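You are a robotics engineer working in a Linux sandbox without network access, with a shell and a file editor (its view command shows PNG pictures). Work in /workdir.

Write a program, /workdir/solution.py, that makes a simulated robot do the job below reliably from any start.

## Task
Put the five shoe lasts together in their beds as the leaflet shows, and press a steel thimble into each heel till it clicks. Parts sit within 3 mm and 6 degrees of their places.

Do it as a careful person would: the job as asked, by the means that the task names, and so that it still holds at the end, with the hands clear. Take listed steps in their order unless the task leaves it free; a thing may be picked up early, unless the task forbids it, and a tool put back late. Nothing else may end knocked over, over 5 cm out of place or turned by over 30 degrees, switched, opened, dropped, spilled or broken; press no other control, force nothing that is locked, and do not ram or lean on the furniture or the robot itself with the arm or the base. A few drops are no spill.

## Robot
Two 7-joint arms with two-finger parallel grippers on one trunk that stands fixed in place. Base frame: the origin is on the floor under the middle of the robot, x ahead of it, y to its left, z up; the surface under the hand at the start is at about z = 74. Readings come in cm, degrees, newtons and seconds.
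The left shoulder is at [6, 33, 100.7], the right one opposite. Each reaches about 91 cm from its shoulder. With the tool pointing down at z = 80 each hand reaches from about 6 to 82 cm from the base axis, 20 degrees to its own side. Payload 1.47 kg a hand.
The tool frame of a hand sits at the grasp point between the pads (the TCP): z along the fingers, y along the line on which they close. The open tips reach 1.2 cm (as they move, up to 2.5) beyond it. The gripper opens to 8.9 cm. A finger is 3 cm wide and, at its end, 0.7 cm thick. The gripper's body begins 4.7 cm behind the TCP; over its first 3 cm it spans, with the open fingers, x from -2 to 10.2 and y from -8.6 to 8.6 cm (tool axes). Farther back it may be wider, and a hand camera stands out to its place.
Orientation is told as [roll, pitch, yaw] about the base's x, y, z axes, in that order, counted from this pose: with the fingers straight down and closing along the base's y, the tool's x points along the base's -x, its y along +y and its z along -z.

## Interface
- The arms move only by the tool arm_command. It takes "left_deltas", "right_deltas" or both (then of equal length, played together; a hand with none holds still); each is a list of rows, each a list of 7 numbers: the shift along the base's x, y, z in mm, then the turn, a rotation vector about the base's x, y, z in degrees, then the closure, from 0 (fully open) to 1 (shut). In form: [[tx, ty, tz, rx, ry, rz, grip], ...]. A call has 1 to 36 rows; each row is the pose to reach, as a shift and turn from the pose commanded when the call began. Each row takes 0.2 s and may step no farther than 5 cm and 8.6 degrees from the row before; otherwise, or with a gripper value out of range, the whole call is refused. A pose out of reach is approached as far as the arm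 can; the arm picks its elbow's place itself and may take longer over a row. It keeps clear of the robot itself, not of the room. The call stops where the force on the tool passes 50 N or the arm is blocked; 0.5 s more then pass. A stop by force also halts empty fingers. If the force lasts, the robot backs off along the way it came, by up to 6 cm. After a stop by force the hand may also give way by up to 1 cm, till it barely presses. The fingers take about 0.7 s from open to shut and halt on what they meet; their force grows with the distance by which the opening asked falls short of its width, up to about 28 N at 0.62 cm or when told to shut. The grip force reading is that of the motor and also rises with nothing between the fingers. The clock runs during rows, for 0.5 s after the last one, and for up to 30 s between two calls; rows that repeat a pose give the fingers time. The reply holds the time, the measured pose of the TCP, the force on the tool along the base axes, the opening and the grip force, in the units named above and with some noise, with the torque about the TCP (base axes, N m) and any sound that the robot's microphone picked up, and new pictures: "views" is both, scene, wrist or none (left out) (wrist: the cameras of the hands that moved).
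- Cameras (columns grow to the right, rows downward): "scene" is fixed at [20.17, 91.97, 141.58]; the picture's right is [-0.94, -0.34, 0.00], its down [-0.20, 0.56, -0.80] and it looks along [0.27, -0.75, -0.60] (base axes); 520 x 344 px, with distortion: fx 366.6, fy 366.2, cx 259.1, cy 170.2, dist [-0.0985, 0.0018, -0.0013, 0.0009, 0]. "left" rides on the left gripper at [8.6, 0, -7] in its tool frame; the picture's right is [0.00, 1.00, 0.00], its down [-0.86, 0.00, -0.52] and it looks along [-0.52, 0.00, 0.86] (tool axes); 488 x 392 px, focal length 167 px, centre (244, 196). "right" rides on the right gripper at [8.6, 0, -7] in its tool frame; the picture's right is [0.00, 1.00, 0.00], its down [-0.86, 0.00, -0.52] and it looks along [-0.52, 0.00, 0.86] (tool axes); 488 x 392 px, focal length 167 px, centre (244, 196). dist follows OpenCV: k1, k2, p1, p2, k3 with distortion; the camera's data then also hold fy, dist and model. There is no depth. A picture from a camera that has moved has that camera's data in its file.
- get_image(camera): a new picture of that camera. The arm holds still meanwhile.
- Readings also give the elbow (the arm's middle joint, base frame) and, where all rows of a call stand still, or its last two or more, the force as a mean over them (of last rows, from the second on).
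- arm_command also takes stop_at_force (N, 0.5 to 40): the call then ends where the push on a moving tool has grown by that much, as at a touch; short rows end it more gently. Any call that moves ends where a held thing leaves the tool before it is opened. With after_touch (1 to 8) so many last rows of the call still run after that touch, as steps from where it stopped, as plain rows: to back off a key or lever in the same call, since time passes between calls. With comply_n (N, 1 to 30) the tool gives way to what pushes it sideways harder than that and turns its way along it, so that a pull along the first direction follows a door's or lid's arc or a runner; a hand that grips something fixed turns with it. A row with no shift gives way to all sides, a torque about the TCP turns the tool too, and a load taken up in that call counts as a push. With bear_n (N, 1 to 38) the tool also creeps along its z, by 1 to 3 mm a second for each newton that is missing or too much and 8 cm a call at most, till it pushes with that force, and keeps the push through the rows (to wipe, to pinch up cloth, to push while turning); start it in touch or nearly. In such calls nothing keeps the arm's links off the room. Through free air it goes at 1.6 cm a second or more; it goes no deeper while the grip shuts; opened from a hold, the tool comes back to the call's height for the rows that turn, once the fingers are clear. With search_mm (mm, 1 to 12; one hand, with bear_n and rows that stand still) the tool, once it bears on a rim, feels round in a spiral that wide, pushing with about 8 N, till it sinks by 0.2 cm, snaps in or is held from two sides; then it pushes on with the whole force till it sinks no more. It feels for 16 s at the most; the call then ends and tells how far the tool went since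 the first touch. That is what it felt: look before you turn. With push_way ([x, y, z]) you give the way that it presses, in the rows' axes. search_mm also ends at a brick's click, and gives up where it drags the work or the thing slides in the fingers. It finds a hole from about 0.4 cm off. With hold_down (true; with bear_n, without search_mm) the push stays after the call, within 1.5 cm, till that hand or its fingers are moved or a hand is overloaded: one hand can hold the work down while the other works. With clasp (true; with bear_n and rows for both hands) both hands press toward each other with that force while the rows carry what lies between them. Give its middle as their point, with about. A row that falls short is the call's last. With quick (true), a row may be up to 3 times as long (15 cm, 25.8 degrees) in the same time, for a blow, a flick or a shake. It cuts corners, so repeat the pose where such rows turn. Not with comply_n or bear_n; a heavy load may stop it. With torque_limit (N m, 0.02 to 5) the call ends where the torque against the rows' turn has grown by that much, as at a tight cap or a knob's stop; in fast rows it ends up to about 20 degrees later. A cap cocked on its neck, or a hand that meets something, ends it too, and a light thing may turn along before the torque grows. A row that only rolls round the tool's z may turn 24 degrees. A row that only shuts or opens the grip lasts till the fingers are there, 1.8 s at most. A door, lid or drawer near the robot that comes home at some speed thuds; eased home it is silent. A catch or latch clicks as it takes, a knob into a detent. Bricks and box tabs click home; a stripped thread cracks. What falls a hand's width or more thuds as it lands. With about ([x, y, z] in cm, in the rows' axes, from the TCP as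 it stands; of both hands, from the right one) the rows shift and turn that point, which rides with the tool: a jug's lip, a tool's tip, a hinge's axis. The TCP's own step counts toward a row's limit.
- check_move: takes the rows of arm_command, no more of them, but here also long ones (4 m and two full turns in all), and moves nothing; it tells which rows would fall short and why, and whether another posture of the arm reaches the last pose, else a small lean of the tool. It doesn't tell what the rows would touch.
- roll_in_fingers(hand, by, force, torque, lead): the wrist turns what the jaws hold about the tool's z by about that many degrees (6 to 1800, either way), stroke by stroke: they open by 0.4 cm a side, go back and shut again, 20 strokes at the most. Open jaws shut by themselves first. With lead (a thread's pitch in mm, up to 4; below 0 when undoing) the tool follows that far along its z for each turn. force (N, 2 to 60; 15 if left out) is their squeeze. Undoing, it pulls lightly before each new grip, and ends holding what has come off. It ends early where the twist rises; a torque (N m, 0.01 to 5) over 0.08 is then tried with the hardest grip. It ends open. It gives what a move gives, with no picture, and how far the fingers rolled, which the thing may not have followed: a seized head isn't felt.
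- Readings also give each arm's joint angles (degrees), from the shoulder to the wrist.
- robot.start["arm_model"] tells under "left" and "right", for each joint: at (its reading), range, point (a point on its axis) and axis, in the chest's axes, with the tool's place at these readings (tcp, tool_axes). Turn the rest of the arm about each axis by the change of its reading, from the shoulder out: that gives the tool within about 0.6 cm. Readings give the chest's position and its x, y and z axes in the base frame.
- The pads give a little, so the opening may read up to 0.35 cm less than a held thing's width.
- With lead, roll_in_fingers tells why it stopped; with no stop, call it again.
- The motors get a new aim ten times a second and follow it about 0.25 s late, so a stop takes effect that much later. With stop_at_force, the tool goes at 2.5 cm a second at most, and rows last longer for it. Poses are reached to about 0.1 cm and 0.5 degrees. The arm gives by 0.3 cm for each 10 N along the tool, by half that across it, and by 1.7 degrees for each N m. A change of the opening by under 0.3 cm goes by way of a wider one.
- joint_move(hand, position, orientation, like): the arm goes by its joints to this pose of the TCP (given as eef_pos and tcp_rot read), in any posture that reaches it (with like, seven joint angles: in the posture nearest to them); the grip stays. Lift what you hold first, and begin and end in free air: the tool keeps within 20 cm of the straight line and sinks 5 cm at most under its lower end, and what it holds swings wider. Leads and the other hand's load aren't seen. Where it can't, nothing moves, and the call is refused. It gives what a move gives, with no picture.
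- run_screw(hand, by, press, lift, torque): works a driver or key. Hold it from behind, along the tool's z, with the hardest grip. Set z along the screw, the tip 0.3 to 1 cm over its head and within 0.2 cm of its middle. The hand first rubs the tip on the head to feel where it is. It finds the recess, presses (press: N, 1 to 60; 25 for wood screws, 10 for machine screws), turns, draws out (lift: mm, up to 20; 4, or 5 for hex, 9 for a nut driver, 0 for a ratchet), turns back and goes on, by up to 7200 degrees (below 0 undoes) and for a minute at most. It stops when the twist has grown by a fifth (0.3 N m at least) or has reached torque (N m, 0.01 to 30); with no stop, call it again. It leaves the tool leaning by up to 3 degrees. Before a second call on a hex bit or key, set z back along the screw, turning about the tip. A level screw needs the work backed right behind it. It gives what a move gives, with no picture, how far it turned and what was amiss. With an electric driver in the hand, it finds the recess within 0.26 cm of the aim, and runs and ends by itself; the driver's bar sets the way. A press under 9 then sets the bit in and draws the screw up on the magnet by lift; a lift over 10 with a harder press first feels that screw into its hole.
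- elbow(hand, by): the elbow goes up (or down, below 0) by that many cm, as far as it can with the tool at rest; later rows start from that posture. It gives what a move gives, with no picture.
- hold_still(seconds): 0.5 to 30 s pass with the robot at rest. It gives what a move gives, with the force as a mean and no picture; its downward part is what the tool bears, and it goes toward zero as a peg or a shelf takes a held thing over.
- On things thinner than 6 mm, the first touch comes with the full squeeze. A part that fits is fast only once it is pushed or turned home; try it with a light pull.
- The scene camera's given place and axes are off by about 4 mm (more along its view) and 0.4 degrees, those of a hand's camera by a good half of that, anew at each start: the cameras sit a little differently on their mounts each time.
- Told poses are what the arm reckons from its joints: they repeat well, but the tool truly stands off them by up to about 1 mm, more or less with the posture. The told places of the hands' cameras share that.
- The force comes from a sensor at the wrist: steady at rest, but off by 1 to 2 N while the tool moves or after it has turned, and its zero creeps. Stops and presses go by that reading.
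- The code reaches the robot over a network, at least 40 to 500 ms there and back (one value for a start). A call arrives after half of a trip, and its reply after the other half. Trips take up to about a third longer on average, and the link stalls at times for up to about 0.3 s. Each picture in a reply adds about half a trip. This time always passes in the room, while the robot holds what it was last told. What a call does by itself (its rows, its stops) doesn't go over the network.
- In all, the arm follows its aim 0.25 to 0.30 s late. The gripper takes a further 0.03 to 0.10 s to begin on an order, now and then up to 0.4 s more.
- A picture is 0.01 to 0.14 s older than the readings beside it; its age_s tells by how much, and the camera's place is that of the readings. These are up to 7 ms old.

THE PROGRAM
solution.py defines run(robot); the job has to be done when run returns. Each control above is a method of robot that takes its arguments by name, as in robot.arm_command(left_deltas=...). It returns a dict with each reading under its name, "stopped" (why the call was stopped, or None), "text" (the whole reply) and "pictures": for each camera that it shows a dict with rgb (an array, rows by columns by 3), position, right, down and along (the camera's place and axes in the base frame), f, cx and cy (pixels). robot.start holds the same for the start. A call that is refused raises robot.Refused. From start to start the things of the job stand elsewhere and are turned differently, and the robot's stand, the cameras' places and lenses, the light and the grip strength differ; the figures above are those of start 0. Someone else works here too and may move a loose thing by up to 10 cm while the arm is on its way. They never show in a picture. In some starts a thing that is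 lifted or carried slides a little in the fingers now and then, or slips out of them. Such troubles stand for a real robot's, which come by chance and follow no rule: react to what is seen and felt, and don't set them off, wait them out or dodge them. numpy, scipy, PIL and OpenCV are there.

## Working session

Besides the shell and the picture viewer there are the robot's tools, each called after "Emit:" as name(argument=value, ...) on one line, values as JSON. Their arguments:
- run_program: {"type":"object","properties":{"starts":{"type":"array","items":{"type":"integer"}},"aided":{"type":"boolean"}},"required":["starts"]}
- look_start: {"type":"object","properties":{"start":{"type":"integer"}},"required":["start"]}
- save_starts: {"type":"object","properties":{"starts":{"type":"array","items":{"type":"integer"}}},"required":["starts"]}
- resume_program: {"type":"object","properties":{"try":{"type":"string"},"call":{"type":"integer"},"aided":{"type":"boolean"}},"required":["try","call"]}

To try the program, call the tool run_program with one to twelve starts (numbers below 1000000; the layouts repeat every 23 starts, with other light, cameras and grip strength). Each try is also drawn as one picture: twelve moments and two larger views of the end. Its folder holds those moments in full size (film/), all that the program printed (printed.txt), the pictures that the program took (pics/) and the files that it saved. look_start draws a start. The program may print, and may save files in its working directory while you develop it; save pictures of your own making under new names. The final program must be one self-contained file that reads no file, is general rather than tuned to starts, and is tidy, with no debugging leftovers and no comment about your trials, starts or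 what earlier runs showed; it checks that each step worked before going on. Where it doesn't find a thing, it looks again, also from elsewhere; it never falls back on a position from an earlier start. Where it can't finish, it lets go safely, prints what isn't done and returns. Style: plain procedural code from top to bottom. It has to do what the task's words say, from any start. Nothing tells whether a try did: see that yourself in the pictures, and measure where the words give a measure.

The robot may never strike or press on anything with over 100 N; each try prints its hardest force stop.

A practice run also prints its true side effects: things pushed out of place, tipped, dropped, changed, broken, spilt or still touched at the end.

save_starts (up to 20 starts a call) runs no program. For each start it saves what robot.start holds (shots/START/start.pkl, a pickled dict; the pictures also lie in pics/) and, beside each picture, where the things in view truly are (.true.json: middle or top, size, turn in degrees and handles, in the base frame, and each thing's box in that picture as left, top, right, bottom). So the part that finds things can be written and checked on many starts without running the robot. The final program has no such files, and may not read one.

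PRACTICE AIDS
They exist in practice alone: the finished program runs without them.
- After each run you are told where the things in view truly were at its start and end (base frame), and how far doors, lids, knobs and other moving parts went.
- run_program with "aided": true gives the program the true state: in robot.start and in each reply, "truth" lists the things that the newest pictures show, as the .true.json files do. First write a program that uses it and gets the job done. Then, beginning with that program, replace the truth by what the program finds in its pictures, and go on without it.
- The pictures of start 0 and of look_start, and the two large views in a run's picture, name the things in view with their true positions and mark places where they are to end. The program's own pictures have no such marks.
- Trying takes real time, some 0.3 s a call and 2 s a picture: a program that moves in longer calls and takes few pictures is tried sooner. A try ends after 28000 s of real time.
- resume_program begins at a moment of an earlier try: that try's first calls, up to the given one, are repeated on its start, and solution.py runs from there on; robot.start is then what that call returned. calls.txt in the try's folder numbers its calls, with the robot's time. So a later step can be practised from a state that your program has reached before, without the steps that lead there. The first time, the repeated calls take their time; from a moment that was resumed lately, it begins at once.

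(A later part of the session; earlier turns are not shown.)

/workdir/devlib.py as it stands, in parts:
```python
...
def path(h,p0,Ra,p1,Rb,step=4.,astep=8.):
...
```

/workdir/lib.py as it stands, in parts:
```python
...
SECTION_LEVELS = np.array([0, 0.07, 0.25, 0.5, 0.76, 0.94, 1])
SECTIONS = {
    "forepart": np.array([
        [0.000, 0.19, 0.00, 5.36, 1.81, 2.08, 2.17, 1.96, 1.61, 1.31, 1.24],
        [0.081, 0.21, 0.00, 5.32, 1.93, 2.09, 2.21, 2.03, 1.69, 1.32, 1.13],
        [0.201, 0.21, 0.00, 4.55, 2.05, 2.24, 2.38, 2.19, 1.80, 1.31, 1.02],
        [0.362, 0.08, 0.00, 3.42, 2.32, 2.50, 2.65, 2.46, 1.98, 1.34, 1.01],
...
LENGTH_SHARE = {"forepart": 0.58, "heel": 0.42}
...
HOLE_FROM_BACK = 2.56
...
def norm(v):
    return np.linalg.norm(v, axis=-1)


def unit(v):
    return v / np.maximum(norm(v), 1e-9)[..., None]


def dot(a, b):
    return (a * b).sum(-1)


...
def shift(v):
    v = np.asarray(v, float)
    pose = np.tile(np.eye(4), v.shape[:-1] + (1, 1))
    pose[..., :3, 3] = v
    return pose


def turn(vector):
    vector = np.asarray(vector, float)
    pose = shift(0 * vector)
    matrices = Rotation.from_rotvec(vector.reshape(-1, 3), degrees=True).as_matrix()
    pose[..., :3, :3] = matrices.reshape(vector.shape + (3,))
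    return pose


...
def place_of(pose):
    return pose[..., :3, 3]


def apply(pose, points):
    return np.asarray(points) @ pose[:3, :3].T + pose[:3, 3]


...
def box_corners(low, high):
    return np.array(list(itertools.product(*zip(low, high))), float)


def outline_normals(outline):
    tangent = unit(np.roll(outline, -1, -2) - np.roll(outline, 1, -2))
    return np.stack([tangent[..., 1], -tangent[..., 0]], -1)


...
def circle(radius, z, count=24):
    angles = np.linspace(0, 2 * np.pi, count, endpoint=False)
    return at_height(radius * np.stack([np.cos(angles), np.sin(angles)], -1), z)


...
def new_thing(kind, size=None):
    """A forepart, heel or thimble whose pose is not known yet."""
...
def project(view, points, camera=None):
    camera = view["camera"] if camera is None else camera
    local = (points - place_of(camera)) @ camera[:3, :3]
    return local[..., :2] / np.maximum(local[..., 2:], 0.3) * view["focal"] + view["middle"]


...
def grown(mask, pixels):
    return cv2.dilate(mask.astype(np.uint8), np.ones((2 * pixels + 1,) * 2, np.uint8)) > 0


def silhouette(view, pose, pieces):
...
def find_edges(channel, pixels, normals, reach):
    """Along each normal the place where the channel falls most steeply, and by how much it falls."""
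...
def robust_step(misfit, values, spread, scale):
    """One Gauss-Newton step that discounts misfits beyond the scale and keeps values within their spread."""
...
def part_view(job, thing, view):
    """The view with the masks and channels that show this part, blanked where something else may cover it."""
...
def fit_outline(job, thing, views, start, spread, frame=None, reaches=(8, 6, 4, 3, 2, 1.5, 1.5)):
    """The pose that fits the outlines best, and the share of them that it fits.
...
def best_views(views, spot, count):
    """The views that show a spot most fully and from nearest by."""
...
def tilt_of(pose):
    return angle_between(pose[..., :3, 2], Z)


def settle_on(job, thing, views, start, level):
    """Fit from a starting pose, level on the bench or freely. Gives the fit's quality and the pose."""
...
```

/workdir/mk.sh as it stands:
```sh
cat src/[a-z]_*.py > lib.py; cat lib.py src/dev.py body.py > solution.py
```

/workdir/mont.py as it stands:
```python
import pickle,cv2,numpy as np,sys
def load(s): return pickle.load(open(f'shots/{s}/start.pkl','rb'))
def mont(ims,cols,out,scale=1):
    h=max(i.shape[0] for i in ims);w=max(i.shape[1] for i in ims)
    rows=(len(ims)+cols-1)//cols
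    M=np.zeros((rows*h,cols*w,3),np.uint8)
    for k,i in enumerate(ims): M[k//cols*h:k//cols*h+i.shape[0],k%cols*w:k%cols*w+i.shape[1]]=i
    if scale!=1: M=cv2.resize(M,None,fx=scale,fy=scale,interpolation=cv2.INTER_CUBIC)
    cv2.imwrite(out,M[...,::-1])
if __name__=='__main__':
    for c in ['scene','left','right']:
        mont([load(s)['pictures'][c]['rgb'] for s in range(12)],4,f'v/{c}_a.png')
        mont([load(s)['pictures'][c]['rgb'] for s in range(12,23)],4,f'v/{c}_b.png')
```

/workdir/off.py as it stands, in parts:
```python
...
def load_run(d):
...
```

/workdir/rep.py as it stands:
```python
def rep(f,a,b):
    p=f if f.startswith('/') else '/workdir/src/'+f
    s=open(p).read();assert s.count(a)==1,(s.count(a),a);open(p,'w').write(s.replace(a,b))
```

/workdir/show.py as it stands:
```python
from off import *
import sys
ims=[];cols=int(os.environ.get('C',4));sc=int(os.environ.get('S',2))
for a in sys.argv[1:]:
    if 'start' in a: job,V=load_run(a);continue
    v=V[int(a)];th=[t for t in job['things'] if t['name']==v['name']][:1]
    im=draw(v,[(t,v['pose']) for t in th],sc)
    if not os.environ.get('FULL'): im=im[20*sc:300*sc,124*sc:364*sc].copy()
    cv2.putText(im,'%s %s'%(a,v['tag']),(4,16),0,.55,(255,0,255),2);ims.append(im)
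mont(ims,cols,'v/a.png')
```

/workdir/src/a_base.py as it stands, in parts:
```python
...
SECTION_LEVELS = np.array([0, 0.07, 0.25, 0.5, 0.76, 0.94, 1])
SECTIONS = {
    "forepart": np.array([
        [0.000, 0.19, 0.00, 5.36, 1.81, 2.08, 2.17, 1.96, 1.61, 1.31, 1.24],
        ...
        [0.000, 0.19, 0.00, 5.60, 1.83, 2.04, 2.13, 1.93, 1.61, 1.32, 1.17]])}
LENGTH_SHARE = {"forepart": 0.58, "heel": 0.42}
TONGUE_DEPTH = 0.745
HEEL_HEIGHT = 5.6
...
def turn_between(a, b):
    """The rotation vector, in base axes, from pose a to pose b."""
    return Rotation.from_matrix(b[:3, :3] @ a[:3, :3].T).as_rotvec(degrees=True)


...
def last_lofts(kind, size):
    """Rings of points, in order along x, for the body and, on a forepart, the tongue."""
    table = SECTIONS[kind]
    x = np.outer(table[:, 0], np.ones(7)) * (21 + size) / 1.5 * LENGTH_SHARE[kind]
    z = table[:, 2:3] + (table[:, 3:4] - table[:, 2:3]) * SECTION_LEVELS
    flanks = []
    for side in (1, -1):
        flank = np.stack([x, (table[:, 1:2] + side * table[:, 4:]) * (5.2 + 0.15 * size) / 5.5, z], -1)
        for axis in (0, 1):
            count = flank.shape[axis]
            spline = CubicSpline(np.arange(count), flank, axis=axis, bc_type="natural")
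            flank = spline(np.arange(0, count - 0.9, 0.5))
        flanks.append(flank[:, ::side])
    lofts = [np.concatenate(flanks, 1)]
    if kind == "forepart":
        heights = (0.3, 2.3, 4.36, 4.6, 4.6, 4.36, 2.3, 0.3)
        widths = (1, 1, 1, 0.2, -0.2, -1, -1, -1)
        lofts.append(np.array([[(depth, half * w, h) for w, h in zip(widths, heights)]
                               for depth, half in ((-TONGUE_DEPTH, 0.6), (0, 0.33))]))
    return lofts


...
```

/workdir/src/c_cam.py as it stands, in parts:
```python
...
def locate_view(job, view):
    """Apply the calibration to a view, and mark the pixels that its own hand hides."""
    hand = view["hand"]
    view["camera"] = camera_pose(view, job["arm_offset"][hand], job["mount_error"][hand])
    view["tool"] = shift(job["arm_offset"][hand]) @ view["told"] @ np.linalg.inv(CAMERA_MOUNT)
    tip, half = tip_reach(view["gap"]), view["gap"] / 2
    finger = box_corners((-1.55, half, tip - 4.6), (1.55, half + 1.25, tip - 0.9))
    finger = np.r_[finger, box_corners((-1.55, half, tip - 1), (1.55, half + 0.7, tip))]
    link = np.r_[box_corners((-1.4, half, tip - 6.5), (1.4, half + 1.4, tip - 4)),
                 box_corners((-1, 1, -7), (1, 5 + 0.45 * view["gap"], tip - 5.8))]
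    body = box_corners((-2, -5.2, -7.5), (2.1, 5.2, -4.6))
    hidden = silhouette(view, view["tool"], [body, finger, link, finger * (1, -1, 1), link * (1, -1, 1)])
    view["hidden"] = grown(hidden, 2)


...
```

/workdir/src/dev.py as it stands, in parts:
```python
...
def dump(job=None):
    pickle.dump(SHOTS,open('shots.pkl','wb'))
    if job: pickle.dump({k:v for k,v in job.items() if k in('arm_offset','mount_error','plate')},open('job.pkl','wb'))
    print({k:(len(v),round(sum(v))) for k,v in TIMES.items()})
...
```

View /workdir/v/a.png

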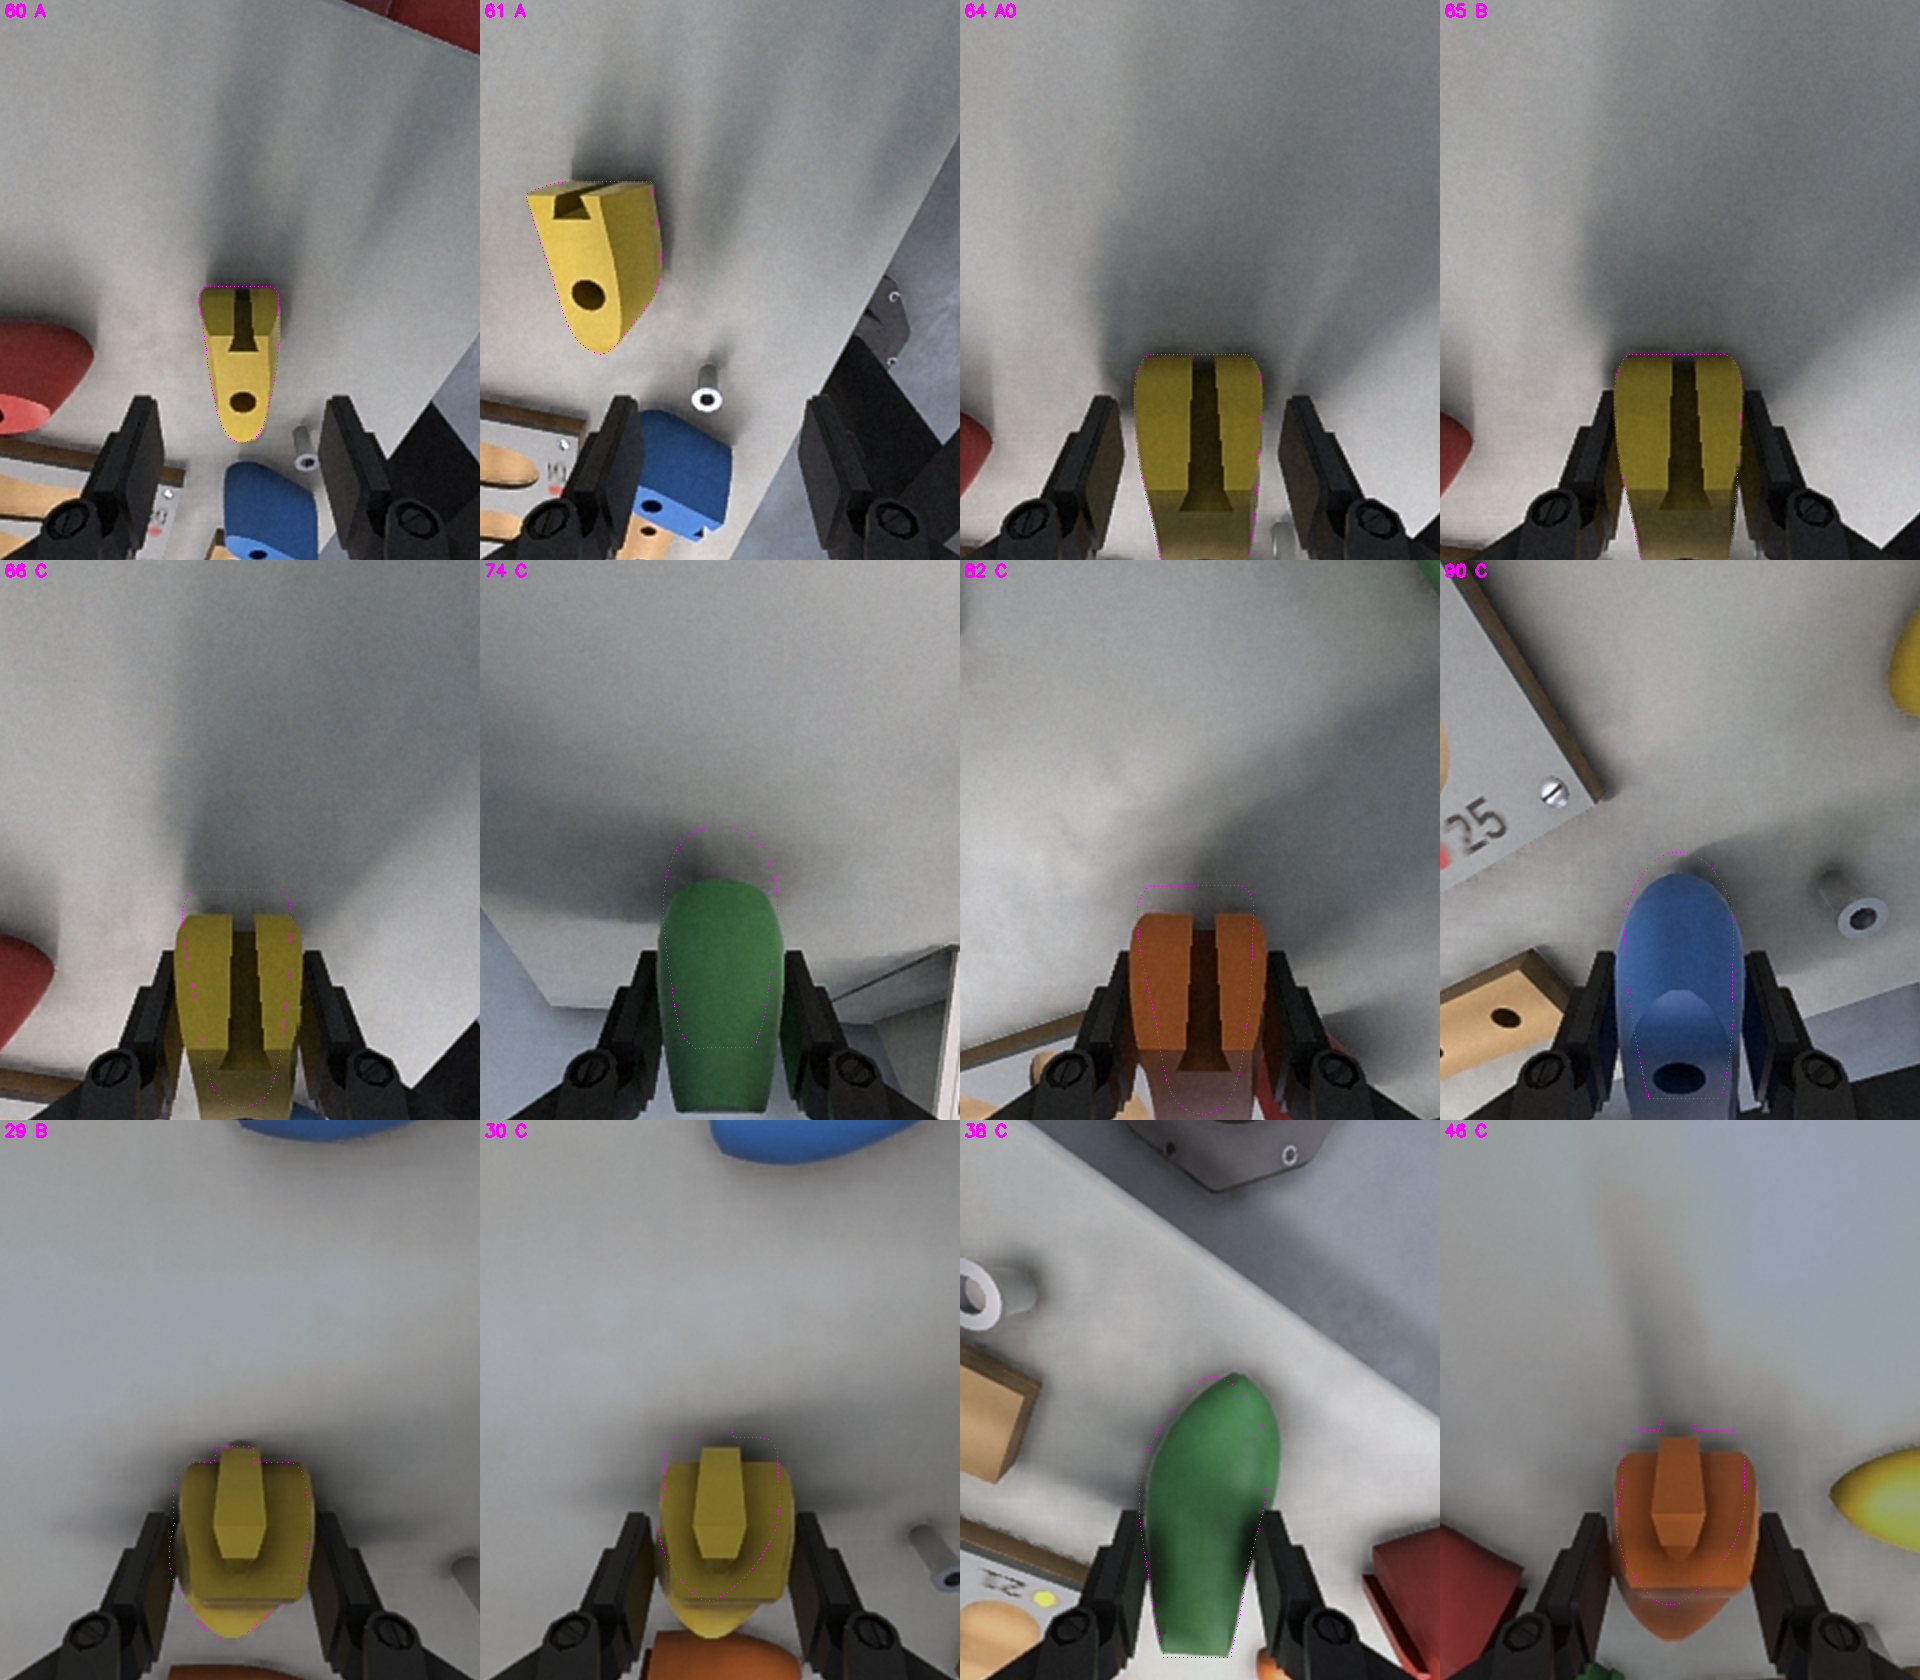

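```bash
cd /workdir && cat > shape2.py <<'EOF'
from off import *
import lib,sys,copy
import scipy.sparse as sp
kind=sys.argv[1]
RN=['009_start%d'%s for s in (10,13,17,7)]
def body_only(v):
    return dict(v,hidden=grown(silhouette(v,v['tool'],[box_corners((-2,-5.2,-7.5),(2.1,5.2,-4.6))]),2))
groups=[];cams={}
for d in RN:
    job,V=load_run(d);job['leaflet']=job['plate']@shift((25,0,-1.2))
    for th in job['things'][:10]:
        if th['kind']!=kind: continue
        A=[v for v in V if v['name']==th['name'] and v['tag'] in('A','A0')]
        if len(A)<3: continue
        key=(d,A[0]['hand']);cams.setdefault(key,dict(i=len(cams),v=np.zeros(7)))
        sw=best_views([v for v in V[:24] if v['hand']==A[0]['hand']],place_of(A[0]['pose']),0)
        groups.append(dict(job=job,size=th['size'],views=[part_view(job,th,body_only(v) if v['tag']=='A0' else v) for v in A],pose=A[0]['pose'],v=np.zeros(6),cam=cams[key],d=d))
print(len(groups))
T0=SECTIONS[kind].copy()
# extras: width slope, height slope, length slope, back lean(3), tongue(8)
E0=np.array([0.15,0,0, 0,0,0, .745,.6,.33,.3,4.36,4.6,.2,1.0]);ES=np.array([.01,.01,.01, .1,.1,.1, .1,.1,.03,.2,.5,.3,.2,.1])
TS=np.full(T0.shape,.05);TS[:,0]=.004;TS[:,2]=.02
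if kind=='heel': TS[-1,0]=1e-5;TS[:,2]=1e-4;TS[:,3]=.05
else: TS[0,0]=1e-5;TS[:4,2]=1e-4
S0=np.r_[T0.ravel(),E0];SS=np.r_[TS.ravel(),ES]
def lofts(S,size):
    table=S[:T0.size].reshape(T0.shape);e=S[T0.size:]
    x=np.outer(table[:,0],np.ones(7))*(21+size)/1.5*LENGTH_SHARE[kind]*(1+e[2]*(size-2))
    z=(table[:,2:3]+(table[:,3:4]-table[:,2:3])*SECTION_LEVELS)*(1+e[1]*(size-2))
    if kind=='heel':
        u=SECTION_LEVELS*2-1;x=x+table[:,:1]**2*(e[3]*u+e[4]*u*u+e[5]*u**3)
    fl=[]
    for side in(1,-1):
        f=np.stack([x,(table[:,1:2]+side*table[:,4:])*(5.5+e[0]*(size-2))/5.5,z],-1)
        for axis in(0,1):
            n=f.shape[axis];f=CubicSpline(np.arange(n),f,axis=axis,bc_type='natural')(np.arange(0,n-.9,.5))
        fl.append(f[:,::side])
    L=[np.concatenate(fl,1)]
    if kind=='forepart':
        hs=(e[9],2.3,e[10],e[11],e[11],e[10],2.3,e[9]);ws=(e[13],1,1,e[12],-e[12],-1,-1,-e[13])
        L.append(np.array([[(dp,half*w,h) for w,h in zip(ws,hs)] for dp,half in((-e[6],e[7]),(0,e[8]))]))
    return np.concatenate([l.reshape(-1,3) for l in L])
S=S0.copy();base=new_thing(kind,2)
def rimw(view,thing,pose):
    edges,pixels=thing['edges'],project(view,apply(pose,thing['points']))
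    a,b=pixels[edges[:,0]],pixels[edges[:,1]]
    facing=np.bincount(edges[:,2],a[:,0]*b[:,1]-a[:,1]*b[:,0])<0
    rim=edges[facing[edges[:,2]]&~facing[edges[:,3]],:2]
    a,b=pixels[rim[:,0]],pixels[rim[:,1]]
    ends=np.cumsum(np.r_[0,norm(b-a)]);stops=np.arange(.5,ends[-1],2.)
    i=np.searchsorted(ends,stops)-1;share=((stops-ends[i])/norm(b-a)[i])[:,None]
    pts=thing['points'][rim[i,0]]*(1-share)+thing['points'][rim[i,1]]*share
    px,nr=project(view,apply(pose,pts)),unit(b-a)[i,::-1]*(-1,1)
    bs=((px+.3*nr)@(1,1j))[:,None]
    o=abs(np.angle((b@(1,1j)-bs)/(a@(1,1j)-bs)).sum(1))<3
    return pts[o],px[o],nr[o],rim[i][o],share[o]
PS=np.array([.3,.3,.08,.25,.25,3]);CS=np.array([.03,.03,.04,.08,.08,.08,.2])
ns=len(S);N=ns+7*len(cams)+6*len(groups)
def dpose(v): return shift(v[:3])@turn(v[3:6])
for it,reach in enumerate((3,2,2,1.5,1.5,1.5,1.5,1.5)):
    P=[lofts(S,s) for s in range(5)]
    dP=[np.stack([(lofts(S+1e-4*e,s)-P[s])*1e4 for e in np.eye(ns)],-1) for s in range(5)]
    Js=[];rs=[];rec=[]
    for gi,g in enumerate(groups):
        th=dict(base,points=P[g['size']]);pose=g['pose']@dpose(g['v']);c=g['cam']
        for v0 in g['views']:
            v=dict(v0,camera=v0['camera']@dpose(c['v']))
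            pts,px,nr,rim,sh=rimw(v,th,pose)
            found,fall=find_edges(v['fine'],px+.3*nr,nr,reach)
            ok=fall>8
            pts,px,nr,rim,sh,found=[a[ok] for a in(pts,px,nr,rim,sh,found)]
            f=lambda pts=pts,pv=g['v'],cv=c['v']:dot(project(v,apply(g['pose']@dpose(pv),pts),v0['camera']@dpose(cv))-found,nr)+cv[6]
            r=f();J=np.zeros((len(r),N))
            G=np.stack([(f(pts=pts+1e-4*e)-r)*1e4 for e in np.eye(3)],-1)
            D=dP[g['size']];J[:,:ns]=np.einsum('ni,nij->nj',G,D[rim[:,0]]*(1-sh[...,None])+D[rim[:,1]]*sh[...,None])
            for k,e in enumerate(np.eye(7)): J[:,ns+7*c['i']+k]=(f(cv=c['v']+1e-4*e)-r)*1e4
            for k,e in enumerate(np.eye(6)): J[:,ns+7*len(cams)+6*gi+k]=(f(pv=g['v']+1e-4*e)-r)*1e4
            Js.append(J);rs.append(r);rec.append((g['d'],v0['n'],g['size'],pose,v['camera'],pts,r))
    J=np.concatenate(Js);r=np.concatenate(rs)
    x=np.r_[S-S0,np.concatenate([c['v'] for c in cams.values()]),np.concatenate([g['v'] for g in groups])]
    pr=1/np.r_[SS,np.tile(CS,len(cams)),np.tile(PS,len(groups))]**2
    st=np.zeros(N)
    for _ in range(3):
        W=J.T/(1+((r+J@st)/.4)**2)/.7**2
        st=-np.linalg.solve(W@J+np.diag(pr),W@r+pr*x)
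    S+=st[:ns]
    for c in cams.values(): c['v']+=st[ns+7*c['i']:][:7]
    for gi,g in enumerate(groups): g['v']+=st[ns+7*len(cams)+6*gi:][:6]
    print(it,len(r),np.median(abs(r)),np.mean(abs(r)<.5))
np.set_printoptions(precision=3)
print(S[:T0.size].reshape(T0.shape));print(S[T0.size:])
for k,c in cams.items(): print(k,c['v'])
gv=np.array([g['v'] for g in groups]);print(gv.mean(0),gv.std(0))
pickle.dump((S,rec),open(kind+'_fit2.pkl','wb'))
EOF
(OMP_NUM_THREADS=1 python shape2.py heel > h.txt 2>&1 &  sleep 1; OMP_NUM_THREADS=1 python shape2.py forepart > f.txt 2>&1; wait); cat h.txt f.txt
```

```text
19
0 12007 0.35165025740861716 0.6472890813692013
1 12159 0.1841883164935481 0.8615017682375196
2 12185 0.17941879782090028 0.8663931062782109
3 12091 0.177874432173192 0.8770159622859979
4 12088 0.17561874570679514 0.8769027134348114
5 12089 0.17587992179728906 0.8755893787740922
6 12105 0.17537696229578237 0.8764973151590252
7 12090 0.1757709595743624 0.8771712158808933
[[-1.005 -0.023 -0.     5.469  0.253  0.326  0.375  0.352  0.243  0.101  0.049]
 [-0.996  0.003 -0.     5.48   0.441  0.504  0.529  0.485  0.361  0.287  0.255]
 [-0.948  0.012 -0.     5.57   0.964  1.046  1.118  1.049  0.87   0.691  0.638]
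 [-0.852  0.005 -0.     5.609  1.454  1.559  1.672  1.507  1.233  1.041  0.949]
 [-0.702  0.012  0.     5.603  1.74   1.883  1.959  1.807  1.518  1.255  1.149]
 [-0.495 -0.001 -0.     5.64   1.836  1.99   2.073  1.906  1.602  1.313  1.189]
 [-0.25   0.073  0.     5.644  1.842  1.981  2.067  1.906  1.624  1.321  1.196]
 [ 0.     0.188  0.     5.574  1.843  2.053  2.142  1.949  1.633  1.335  1.217]]
[ 0.156 -0.002  0.    -0.032 -0.04   0.032  0.745  0.6    0.33   0.3    4.36   4.6    0.2    1.   ]
('009_start10', 'right') [ 0.001  0.003 -0.006  0.005  0.021 -0.108 -0.097]
('009_start13', 'right') [-0.003  0.011 -0.01   0.084  0.061 -0.026 -0.122]
('009_start17', 'right') [ 0.001 -0.005  0.009 -0.017 -0.043  0.05  -0.116]
('009_start7', 'right') [-0.001 -0.001 -0.001  0.028  0.022 -0.002 -0.061]
[ 0.026 -0.    -0.005 -0.024 -0.003  0.057] [0.023 0.023 0.024 0.201 0.162 0.257]
19
0 14072 0.23802456185222115 0.7548322910744741
1 14139 0.15313727443540384 0.89504208218403
2 14086 0.14871846986095116 0.9063609257418713
3 14184 0.14637102999817236 0.9165961646926114
4 14055 0.1447422372585191 0.9206688011383849
5 14121 0.1445887465582602 0.9213936690036116
6 14041 0.14348904246991812 0.92165800156684
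7 14145 0.14328635987138677 0.9221633085896076
[[ 0.     0.181  0.     5.181  1.839  2.072  2.151  1.95   1.623  1.32   1.186]
 [ 0.056  0.204 -0.     5.392  1.933  2.072  2.182  2.003  1.673  1.36   1.173]
 [ 0.206  0.205 -0.     4.549  2.053  2.263  2.367  2.198  1.784  1.286  0.966]
 [ 0.362  0.066  0.     3.454  2.315  2.527  2.63   2.46   1.957  1.385  1.02 ]
 [ 0.539 -0.071  0.024  2.498  2.358  2.565  2.631  2.489  1.998  1.297  0.878]
 [ 0.717 -0.245  0.049  2.092  2.07   2.202  2.263  2.135  1.742  1.213  0.799]
 [ 0.858 -0.367  0.068  1.839  1.554  1.625  1.663  1.558  1.228  0.824  0.503]
 [ 0.953 -0.447  0.083  1.535  0.89   0.909  0.938  0.872  0.694  0.411  0.21 ]
 [ 0.997 -0.427  0.074  1.153  0.36   0.39   0.366  0.343  0.278  0.18   0.064]
 [ 1.008 -0.423  0.07   0.99   0.188  0.187  0.194  0.162  0.126  0.075  0.026]]
[0.155 0.    0.    0.    0.    0.    0.727 0.587 0.327 0.372 4.595 4.699 0.159 1.01 ]
('009_start10', 'left') [ 0.     0.003 -0.021 -0.073  0.064  0.062  0.065]
('009_start13', 'left') [-0.002  0.006 -0.018 -0.025 -0.115  0.008  0.109]
('009_start17', 'left') [ 0.002  0.006 -0.023  0.049 -0.035 -0.027  0.135]
('009_start7', 'left') [-0.     0.008 -0.015  0.036  0.08   0.04   0.061]
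[ 0.002  0.012 -0.015  0.041  0.081 -0.031] [0.025 0.042 0.019 0.107 0.102 0.15 ]
```

```bash
cd /workdir && cat > export2.py <<'EOF'
import pickle,numpy as np,re
s=open('src/a_base.py').read()
out=[]
for kind,n in(('forepart',10),('heel',8)):
    S,_=pickle.load(open(kind+'_fit2.pkl','rb'));T=S[:n*11].reshape(n,11)
    if kind=='heel': T[:,3]=[5.52,5.54,5.58,5.6,5.6,5.6,5.6,5.6];T[:6,1]=0
    T=np.where(abs(T)<.005,0,T)
    rows=',\n'.join('        [%.3f, '%r[0]+', '.join('%.2f'%v for v in r[1:])+']' for r in T)
    out.append('    "%s": np.array([\n%s])'%(kind,rows))
a=s.index('SECTIONS = {');b=s.index('LENGTH_SHARE =')
s=s[:a]+'SECTIONS = {\n'+',\n'.join(out)+'}\n'+s[b:]
open('src/a_base.py','w').write(s)
EOF
python export2.py; python - <<'EOF'
import sys;sys.path.insert(0,'/workdir')
from rep import rep
rep('a_base.py','heights = (0.3, 2.3, 4.36, 4.6, 4.6, 4.36, 2.3, 0.3)','heights = (0.37, 2.3, 4.5, 4.7, 4.7, 4.5, 2.3, 0.37)')
rep('a_base.py','TONGUE_DEPTH = 0.745','TONGUE_DEPTH = 0.73')
rep('a_base.py','(-TONGUE_DEPTH, 0.6)','(-TONGUE_DEPTH, 0.59)')
rep('c_cam.py','''    hidden = silhouette(view, view["tool"], [body, finger, link, finger * (1, -1, 1), link * (1, -1, 1)])
    view["hidden"] = grown(hidden, 2)''','''    fingers = [finger, link, finger * (1, -1, 1), link * (1, -1, 1)]
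    view["palm"] = grown(silhouette(view, view["tool"], [body]), 2)
    view["hidden"] = grown(silhouette(view, view["tool"], fingers), 2) | view["palm"]''')
EOF
cat > t7.py <<'EOF'
from off import *
E=[]
for d in ['009_start%d'%s for s in (10,13,17,7)]:
    job,V=load_run(d);job['leaflet']=job['plate']@shift((25,0,-1.2))
    for th in job['things'][:10]:
        A=[v for v in V if v['name']==th['name'] and v['tag'] in('A','A0')]
        BC=[v for v in V if v['name']==th['name'] and v['tag'] in('B','C')]
        if len(BC)<2: continue
        P,q=fit_outline(job,th,[part_view(job,th,v) for v in A],A[0]['pose'],(.3,.3,.1,.2,.2,3))
        P1=settle_on(job,th,[part_view(job,th,A[0])],A[0]['pose'],True)[1]
        g0=np.linalg.inv(BC[0]['tool'])@P
        o='%s %-16s %s p%3.0f q%.2f one %s'%(d[9:],th['name'],'+-'[int(g0[0,0]<0)],tilt_of(g0)-180,q,place_of(np.linalg.inv(P)@P1))
        for v in BC:
            w=dict(v,hidden=v['palm'])
            pose,q=fit_outline(job,th,[part_view(job,th,w)],v['tool']@g0,(.5,.1,.5,2,6,3),v['tool']@shift(1.5*Z))
            e=np.linalg.inv(v['tool']@g0)@pose
            o+=' | %.2f %s %s'%(q,place_of(e),np.round(turn_between(np.eye(4),e),1))
        print(o)
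EOF
python t7.py
```

```text
10 yellow forepart  + p -0 q0.94 one [-0.08  0.02  0.03] | 0.84 [-0.13 -0.    0.06] [-0.1  2.9  0.2] | 0.85 [-0.08  0.01  0.01] [0.1 0.6 0.2]
10 green forepart   + p -0 q0.95 one [-0.03 -0.    0.04] | 0.72 [-0.08 -0.02  0.08] [-0.4  2.2  0.3] | 0.70 [-0.02 -0.07 -0.1 ] [-0.7 -1.1  0.8]
10 blue forepart    - p -0 q0.95 one [-0.05 -0.03  0.04] | 0.92 [ 0.01  0.02 -0.04] [ 0.4 -0.   0.1] | 0.89 [-0.    0.02 -0.04] [ 0.4  0.4 -0.2]
10 red forepart     + p -0 q0.97 one [-0.01 -0.01  0.02] | 0.82 [ 0.   -0.   -0.01] [ 0.  -0.1  0.3] | 0.80 [ 0.02  0.   -0.06] [ 0.  -1.   0.3]
10 yellow heel      - p -0 q0.90 one [ 0.02  0.04 -0.01] | 0.75 [0.01 0.01 0.01] [-2.9 -0.7  0.5] | 0.70 [-0.02  0.02 -0.06] [-3.2  0.1  0.4]
10 orange heel      - p-10 q0.97 one [0.01 0.02 0.03] | 0.89 [0.11 0.03 0.01] [ 0.8 -1.8  0.1] | 0.89 [ 0.04  0.03 -0.04] [ 0.6 -0.3  0.1]
10 blue heel        + p -0 q0.95 one [0.   0.04 0.03] | 0.91 [-0.01  0.06  0.05] [-0.2 -0.5 -0.2] | 0.91 [-0.01  0.06  0.04] [-0.3 -0.4 -0.2]
10 red heel         - p -0 q0.93 one [-0.    0.03  0.  ] | 0.89 [ 0.09 -0.11 -0.06] [ 0.8 -2.3 -0.6] | 0.87 [ 0.03 -0.08 -0.14] [ 1.2 -0.4 -0.5]
13 yellow forepart  - p -0 q0.85 one [-0.01 -0.17  0.01] | 0.89 [ 0.04  0.02 -0.07] [ 0.3 -0.2  0.1] | 0.92 [ 0.03  0.02 -0.05] [ 0.4  0.2 -0. ]
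13 green forepart   + p -0 q0.94 one [-0.02 -0.01  0.  ] | 0.80 [-0.02 -0.01  0.07] [-0.1  1.9  0.2] | 0.77 [ 0.26 -0.   -1.94] [-1.1 -0.5 -5.7]
13 orange forepart  - p -0 q0.99 one [-0.03 -0.01  0.02] | 0.91 [ 0.    0.1  -0.01] [ 0.2 -0.   0.6] | 0.94 [-0.01  0.09 -0.  ] [ 0.2 -0.   0.5]
13 blue forepart    + p-10 q0.93 one [ 0.03 -0.02 -0.02] | 0.84 [-0.1  -0.    0.07] [0.1 1.  0.2] | 0.87 [-0.08  0.03  0.03] [ 0.5  0.4 -0. ]
13 red forepart     - p -0 q0.98 one [-0.01 -0.01  0.02] | 0.88 [-0.04  0.01 -0.03] [ 0.4 -0.1  0.3] | 0.93 [-0.06  0.01  0.01] [0.4 0.1 0.2]
13 yellow heel      + p -0 q0.88 one [ 0.03  0.01 -0.  ] | 0.92 [-0.    0.   -0.06] [-0.3  2.   0.2] | 0.89 [-0.    0.   -0.04] [-0.2  1.2  0. ]
13 green heel       - p-30 q0.79 one [ 0.04 -0.03  0.02] | 0.62 [-0.05 -0.1  -0.04] [-0.3  0.5 -0.9] | 0.68 [-0.07 -0.12 -0.05] [ 0.   0.6 -1.7]
13 orange heel      + p -0 q0.86 one [ 0.03 -0.03  0.05] | 0.75 [-0.02 -0.1   0.  ] [-0.7  0.4 -0.7] | 0.85 [-0.02 -0.11 -0.  ] [-0.9  0.7 -0.7]
13 blue heel        - p -0 q0.92 one [-0.04 -0.    0.01] | 0.75 [ 0.21 -0.09  0.32] [ 0.4 -9.4 -1. ] | 0.66 [ 0.11 -0.1   0.34] [ 0.1 -6.9 -1. ]
13 red heel         + p -0 q0.91 one [-0.   -0.01  0.04] | 0.90 [-0.02 -0.04  0.02] [-0.5  0.1  0.2] | 0.88 [-0.02 -0.03  0.01] [-0.5  0.4  0.3]
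17 yellow forepart  + p -0 q0.95 one [-0.01  0.   -0.01] | 0.79 [-0.06 -0.02  0.07] [-0.3  2.4  0.1] | 0.85 [-0.05 -0.05  0.11] [-1.   1.6  0.5]
17 green forepart   - p -0 q0.93 one [-0.01  0.02  0.04] | 0.63 [0.02 0.08 0.02] [0.1 0.  0.5] | 0.66 [0.01 0.08 0.03] [ 0.2 -0.   0.4]
17 orange forepart  - p -0 q0.97 one [-0.04  0.    0.06] | 0.96 [-0.01  0.03 -0.02] [ 0.  -0.1  0.1] | 0.95 [-0.03  0.03  0.01] [0.1 0.  0.2]
17 blue forepart    - p -0 q0.98 one [-0.01 -0.   -0.02] | 0.88 [ 0.01 -0.03 -0.03] [ 0.2 -0.1  0. ] | 0.93 [ 0.01 -0.03 -0.02] [ 0.4  0.  -0. ]
17 red forepart     + p-10 q0.98 one [-0.01  0.01  0.01] | 0.81 [0.   0.03 0.1 ] [0.1 0.9 0.1] | 0.86 [-0.02  0.06  0.08] [ 0.5  0.5 -0.2]
17 yellow heel      - p -0 q0.88 one [ 0.01  0.02 -0.03] | 0.90 [ 0.12 -0.05  0.08] [ 1.1 -4.7 -0.6] | 0.95 [ 0.15 -0.07  0.17] [ 1.  -6.6 -0.9]
17 green heel       + p -0 q0.69 one [ 0.02 -0.02 -0.01] | 0.55 [0.02 0.03 0.07] [ 0.2 -1.2 -0.5] | 0.64 [-0.03  0.03  0.03] [ 0.2 -0.3 -0.3]
17 orange heel      - p-10 q0.92 one [-0.02  0.    0.01] | 0.83 [ 0.02  0.02 -0.06] [0.1 0.5 0.2] | 0.80 [-0.06 -0.01 -0.07] [-0.2  1.7 -0. ]
17 blue heel        + p -0 q0.91 one [-0.    0.01 -0.05] | 0.88 [-0.02  0.01 -0.04] [-0.2  0.3  0.2] | 0.93 [-0.02  0.   -0.04] [-0.3  0.2  0.2]
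17 red heel         - p -0 q0.95 one [-0.01 -0.01 -0.01] | 0.86 [ 0.02  0.04 -0.03] [ 0.7 -0.2  0.1] | 0.78 [ 0.01 -0.04  0.02] [-0.4 -0.8 -0.5]
7 yellow forepart  - p -0 q0.95 one [-0.02  0.    0.05] | 0.90 [-0.05  0.07  0.03] [0.  0.  0.6] | 0.93 [-0.06  0.07  0.04] [0.1 0.1 0.6]
7 green forepart   + p -0 q0.97 one [-0.01 -0.01  0.02] | 0.79 [-0.06  0.03  0.06] [-0.8  1.8  0.7] | 0.80 [ 0.31 -0.06 -1.96] [ 0.2 -0.7  1.4]
7 orange forepart  - p -0 q0.97 one [-0.01 -0.02  0.01] | 0.89 [-0.    0.03 -0.01] [ 0.3 -0.1  0.2] | 0.95 [-0.01  0.03 -0.01] [ 0.2 -0.1  0.2]
7 blue forepart    + p -0 q0.98 one [-0.   -0.01 -0.01] | 0.83 [-0.   -0.01 -0.  ] [-0.  -0.1  0.2] | 0.83 [-0.    0.   -0.01] [ 0.1 -0.5  0.2]
7 red forepart     + p -0 q0.97 one [-0.01  0.01  0.01] | 0.83 [-0.01 -0.   -0.02] [0.1 0.  0. ] | 0.78 [-0.01  0.    0.  ] [ 0.3 -0.2  0. ]
7 yellow heel      + p-11 q0.94 one [0.01 0.02 0.01] | 0.95 [-0.01  0.01 -0.02] [0.1 0.7 0. ] | 0.92 [-0.01  0.01 -0.02] [ 0.   0.4 -0. ]
7 green heel       - p -1 q0.74 one [-0.01 -0.01  0.01] | 0.55 [-0.01 -0.08 -0.05] [ 0.4  1.  -0.1] | 0.64 [ 0.07 -0.09 -0.02] [ 0.4 -0.5  0.2]
7 orange heel      + p-20 q0.93 one [-0.02  0.03 -0.03] | 0.73 [-0.02 -0.01 -0.08] [-0.2  0.6  0.2] | 0.69 [-0.02 -0.01 -0.04] [ 0.1  0.3 -0. ]
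7 blue heel        - p -0 q0.95 one [-0.03 -0.   -0.03] | 0.82 [ 0.11 -0.01 -0.13] [ 1.2 -1.7 -0. ] | 0.82 [-0.04 -0.06 -0.04] [ 0.2  0.6 -0.4]
7 red heel         + p -0 q0.92 one [-0.    0.02  0.  ] | 0.98 [0.02 0.01 0.01] [ 0.4 -0.1 -0.2] | 0.95 [ 0.02  0.02 -0.  ] [ 0.4  0.2 -0.2]
```

```bash
cd /workdir && cat > t8.py <<'EOF'
from off import *
for d,ns in (('009_start13',(36,37,38,39,88,89,90,91)),('009_start7',(35,36,37,38)),('009_start17',(68,69,70,71))):
    job,V=load_run(d)
    for n in ns:
        v=V[n];t=[t for t in v['truth'] if t['name'].replace(' last','')==v['name']]
        print(d,n,v['call'],v['tag'],v['name'],v['gap'],place_of(v['tool']),[(x['centre'],x['yaw'],x['tilt']) for x in t])
EOF
python t8.py; C=4 S=2 python show.py 009_start13 36 37 38 39 009_start7 35 36 37 38
```

```text
009_start13 36 86 A0 green forepart 7.13 [42.07 18.04 76.93] [([41.3, 17.7, 76.7], 121.0, 0)]
009_start13 37 88 B green forepart 5.24 [42.06 18.05 76.93] [([41.3, 17.7, 76.7], 121.0, 0)]
009_start13 38 90 C green forepart 4.16 [42.12 18.07 78.97] [([41.0, 18.0, 76.7], 114.0, 0)]
009_start13 39 94 D green forepart 7.08 [42.   17.99 83.88] [([41.0, 17.9, 76.7], 114.0, 0)]
009_start13 88 220 A0 blue heel 6.21 [ 41.74 -20.7   77.11] [([42.3, -21.0, 76.8], 63.0, 0)]
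009_start13 89 222 B blue heel 4.53 [ 41.75 -20.72  77.16] [([42.4, -21.0, 76.8], 62.0, 0)]
009_start13 90 224 C blue heel 4.53 [ 41.73 -20.72  79.09] [([42.4, -21.0, 78.8], 62.0, 0)]
009_start13 91 228 D blue heel 6.33 [ 41.73 -20.72  84.2 ] [([42.5, -20.9, 76.8], 62.0, 0)]
009_start7 35 84 A0 green forepart 7.15 [42.43 31.24 76.9 ] [([42.9, 30.7, 76.7], -138.0, 0)]
009_start7 36 86 B green forepart 5.24 [42.53 31.25 76.95] [([43.0, 30.7, 76.7], -137.0, 0)]
009_start7 37 88 C green forepart 4.07 [42.52 31.26 78.98] [([43.1, 30.5, 76.7], -136.0, 0)]
009_start7 38 92 D green forepart 7.13 [42.4  31.25 83.92] [([43.1, 30.5, 76.7], -136.0, 0)]
009_start17 68 167 A0 yellow heel 5.89 [ 62.85 -39.57  77.17] [([63.5, -39.6, 76.8], 91.0, 0)]
009_start17 69 169 B yellow heel 4.15 [ 62.85 -39.57  77.17] [([63.5, -39.6, 76.8], 90.0, 0)]
009_start17 70 171 C yellow heel 4.15 [ 62.82 -39.57  79.17] [([63.5, -39.6, 78.8], 90.0, 0)]
009_start17 71 175 D yellow heel 5.95 [ 62.87 -39.6   84.15] [([63.5, -39.6, 76.8], 90.0, 0)]
```

View /workdir/v/a.png

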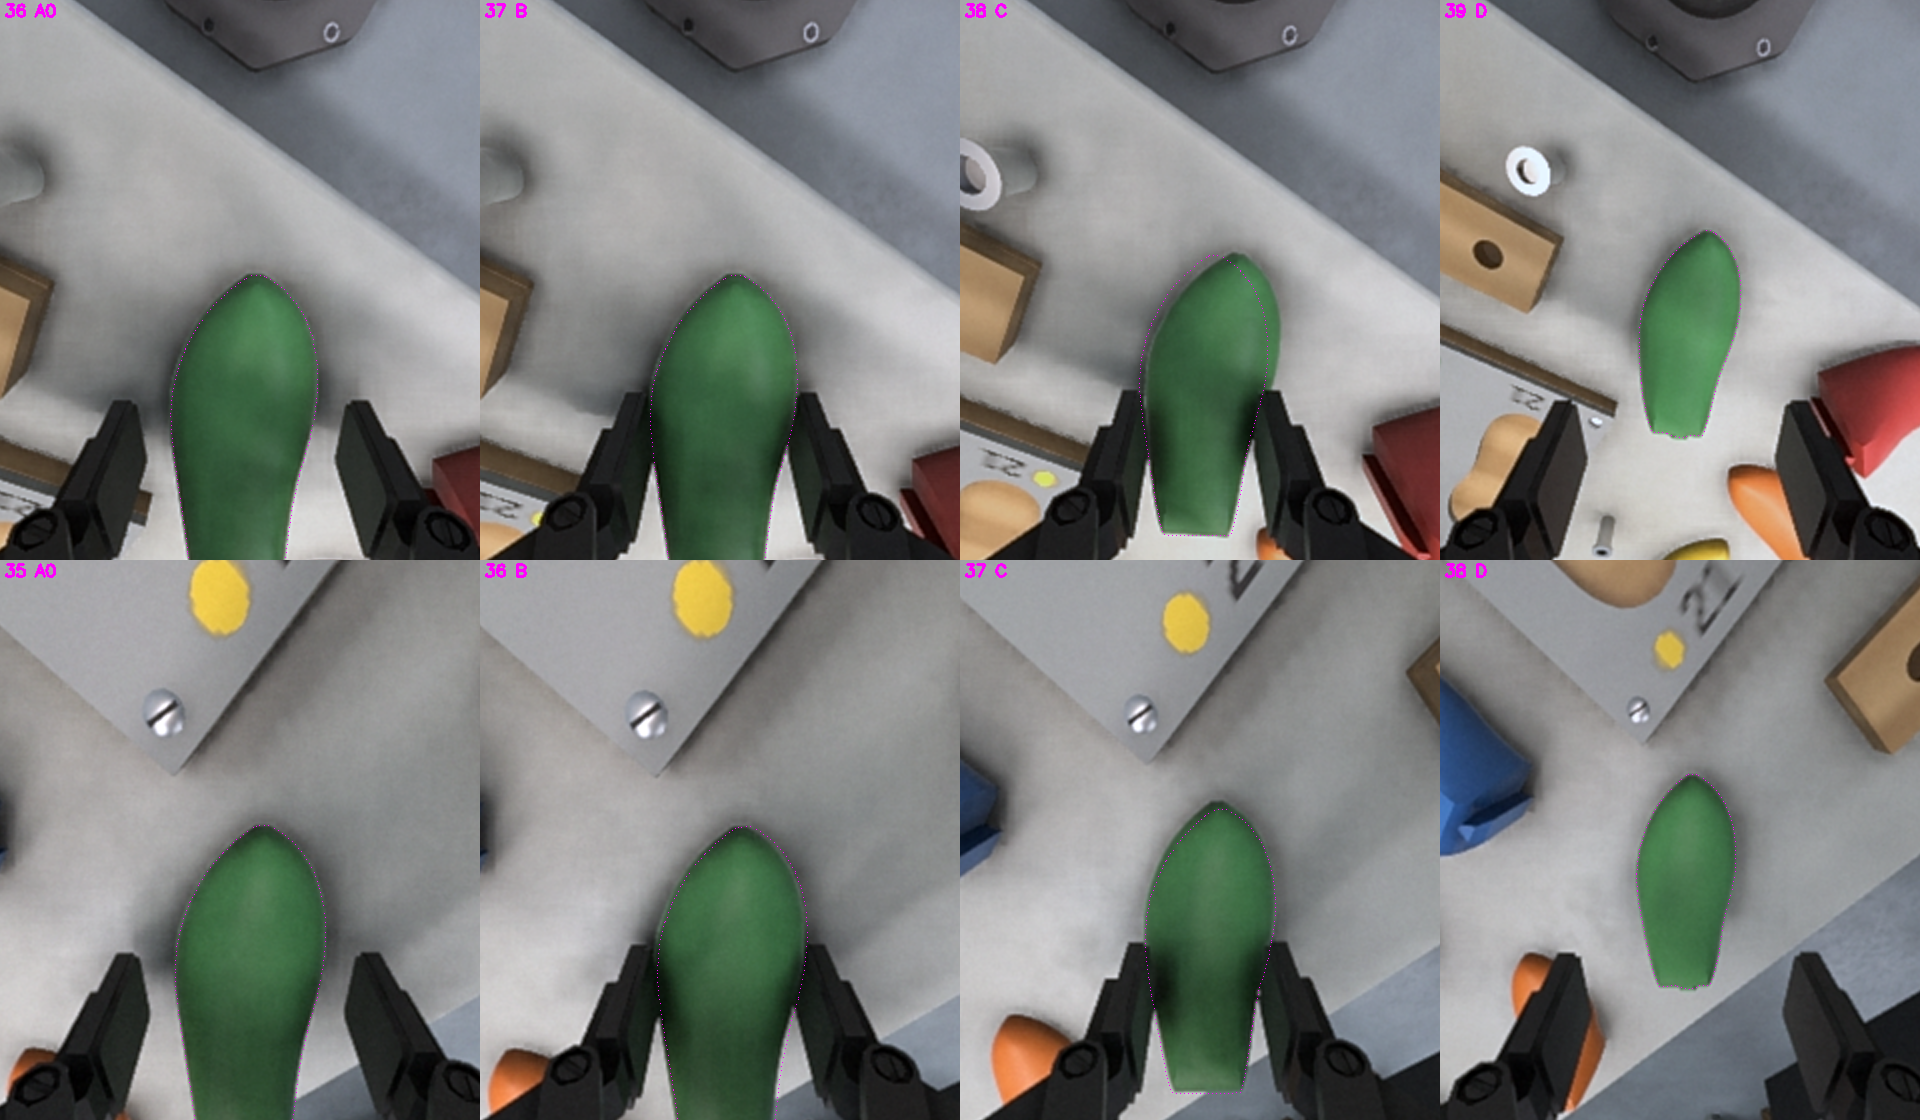

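```bash
cd /workdir && cat > t8.py <<'EOF'
from off import *
R={}
for d in ['009_start%d'%s for s in (10,13,17,7)]:
    job,V=load_run(d);job['leaflet']=job['plate']@shift((25,0,-1.2))
    for th in job['things'][5:10]:
        A=[part_view(job,th,v) for v in V if v['name']==th['name'] and v['tag'] in('A',)]
        if len(A)<3: continue
        P,q=fit_outline(job,th,A,A[0]['pose'],(.3,.3,.1,.2,.2,3))
        x0=th['points'][:,0].min()+HOLE_FROM_BACK
        ring=lambda v:circle(.6+v[3],0)+(x0+v[0],v[1],5.6+v[2])
        val=np.zeros(4)
        for reach in(3,2,1.5,1.5):
            E=[]
            for v in A:
                px=project(v,apply(P,ring(val)));nr=outline_normals(px);f,fall=find_edges(v['fine'],px,nr,reach);E.append((f,nr,fall))
            mis=lambda x:np.concatenate([dot(project(v,apply(P,ring(x)))-f,nr)[fall>8] for v,(f,nr,fall) in zip(A,E)])
            val=robust_step(mis,val,np.ones(4),.5)
        print(d,th['name'],'x %.3f'%(x0+val[0]),val,len(mis(val)),np.median(abs(mis(val))),np.nanmedian(E[0][2]))
        R.setdefault(th['size'],[]).append(np.r_[x0+val[0],val])
np.set_printoptions(precision=3)
for s in sorted(R): print(s,np.mean(R[s],0),np.std(R[s],0))
EOF
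python t8.py;  C=4 S=3 python show.py 009_start13 101 102 103 104 009_start17 103 104 105 106
```

```text
009_start10 yellow heel x -3.335 [ 0.01 -0.    0.03 -0.01] 96 0.11996652540744629 76.34513
009_start10 blue heel x -4.205 [-0.01  0.    0.   -0.  ] 96 0.17440555196243207 38.032406
009_start10 red heel x -4.449 [ 0.03  0.01  0.03 -0.  ] 96 0.18746782855361963 44.290886
009_start13 yellow heel x -3.326 [ 0.02 -0.01 -0.    0.01] 96 0.17435479079452995 73.11388
009_start13 green heel x -3.621 [0.01 0.01 0.02 0.08] 55 0.21175436547180798 4.8871236
009_start13 orange heel x -3.894 [ 0.02 -0.    0.01  0.01] 69 0.10237668184136282 82.75772
009_start13 blue heel x -4.168 [0.03 0.   0.02 0.01] 96 0.18418881798732328 27.653912
009_start13 red heel x -4.458 [0.02 0.   0.04 0.01] 96 0.12754484587029488 32.250847
009_start17 yellow heel x -3.315 [ 0.03 -0.    0.    0.  ] 96 0.1304284195117873 41.45574
009_start17 green heel x -3.495 [ 0.14  0.16  0.37 -0.01] 21 0.39061192717602417 6.285173
009_start17 blue heel x -4.163 [ 0.03  0.    0.01 -0.  ] 96 0.10721830563742168 68.88887
009_start17 red heel x -4.444 [ 0.03 -0.    0.01  0.01] 96 0.13009562081547313 78.59102
009_start7 yellow heel x -3.330 [ 0.02 -0.    0.02  0.  ] 72 0.13561189175245747 80.14453
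009_start7 green heel x -3.614 [ 0.02  0.01 -0.01  0.09] 28 0.18170599385306335 2.859923
009_start7 orange heel x -3.892 [ 0.02 -0.01  0.04  0.  ] 90 0.06948833204291449 52.146355
009_start7 blue heel x -4.168 [ 0.03 -0.   -0.    0.01] 96 0.14837327368693937 38.00805
009_start7 red heel x -4.443 [ 0.03 -0.    0.01  0.  ] 96 0.10769858864321909 56.253906
0 [-3.326  0.023 -0.003  0.014  0.003] [0.007 0.007 0.003 0.014 0.009]
1 [-3.576  0.054  0.062  0.128  0.054] [0.058 0.058 0.073 0.175 0.043]
2 [-3.893  0.019 -0.004  0.021  0.008] [0.001 0.001 0.002 0.016 0.004]
3 [-4.176  0.018  0.001  0.005  0.004] [0.017 0.017 0.002 0.007 0.006]
4 [-4.448  0.027  0.002  0.022  0.005] [0.006 0.006 0.005 0.013 0.005]
```

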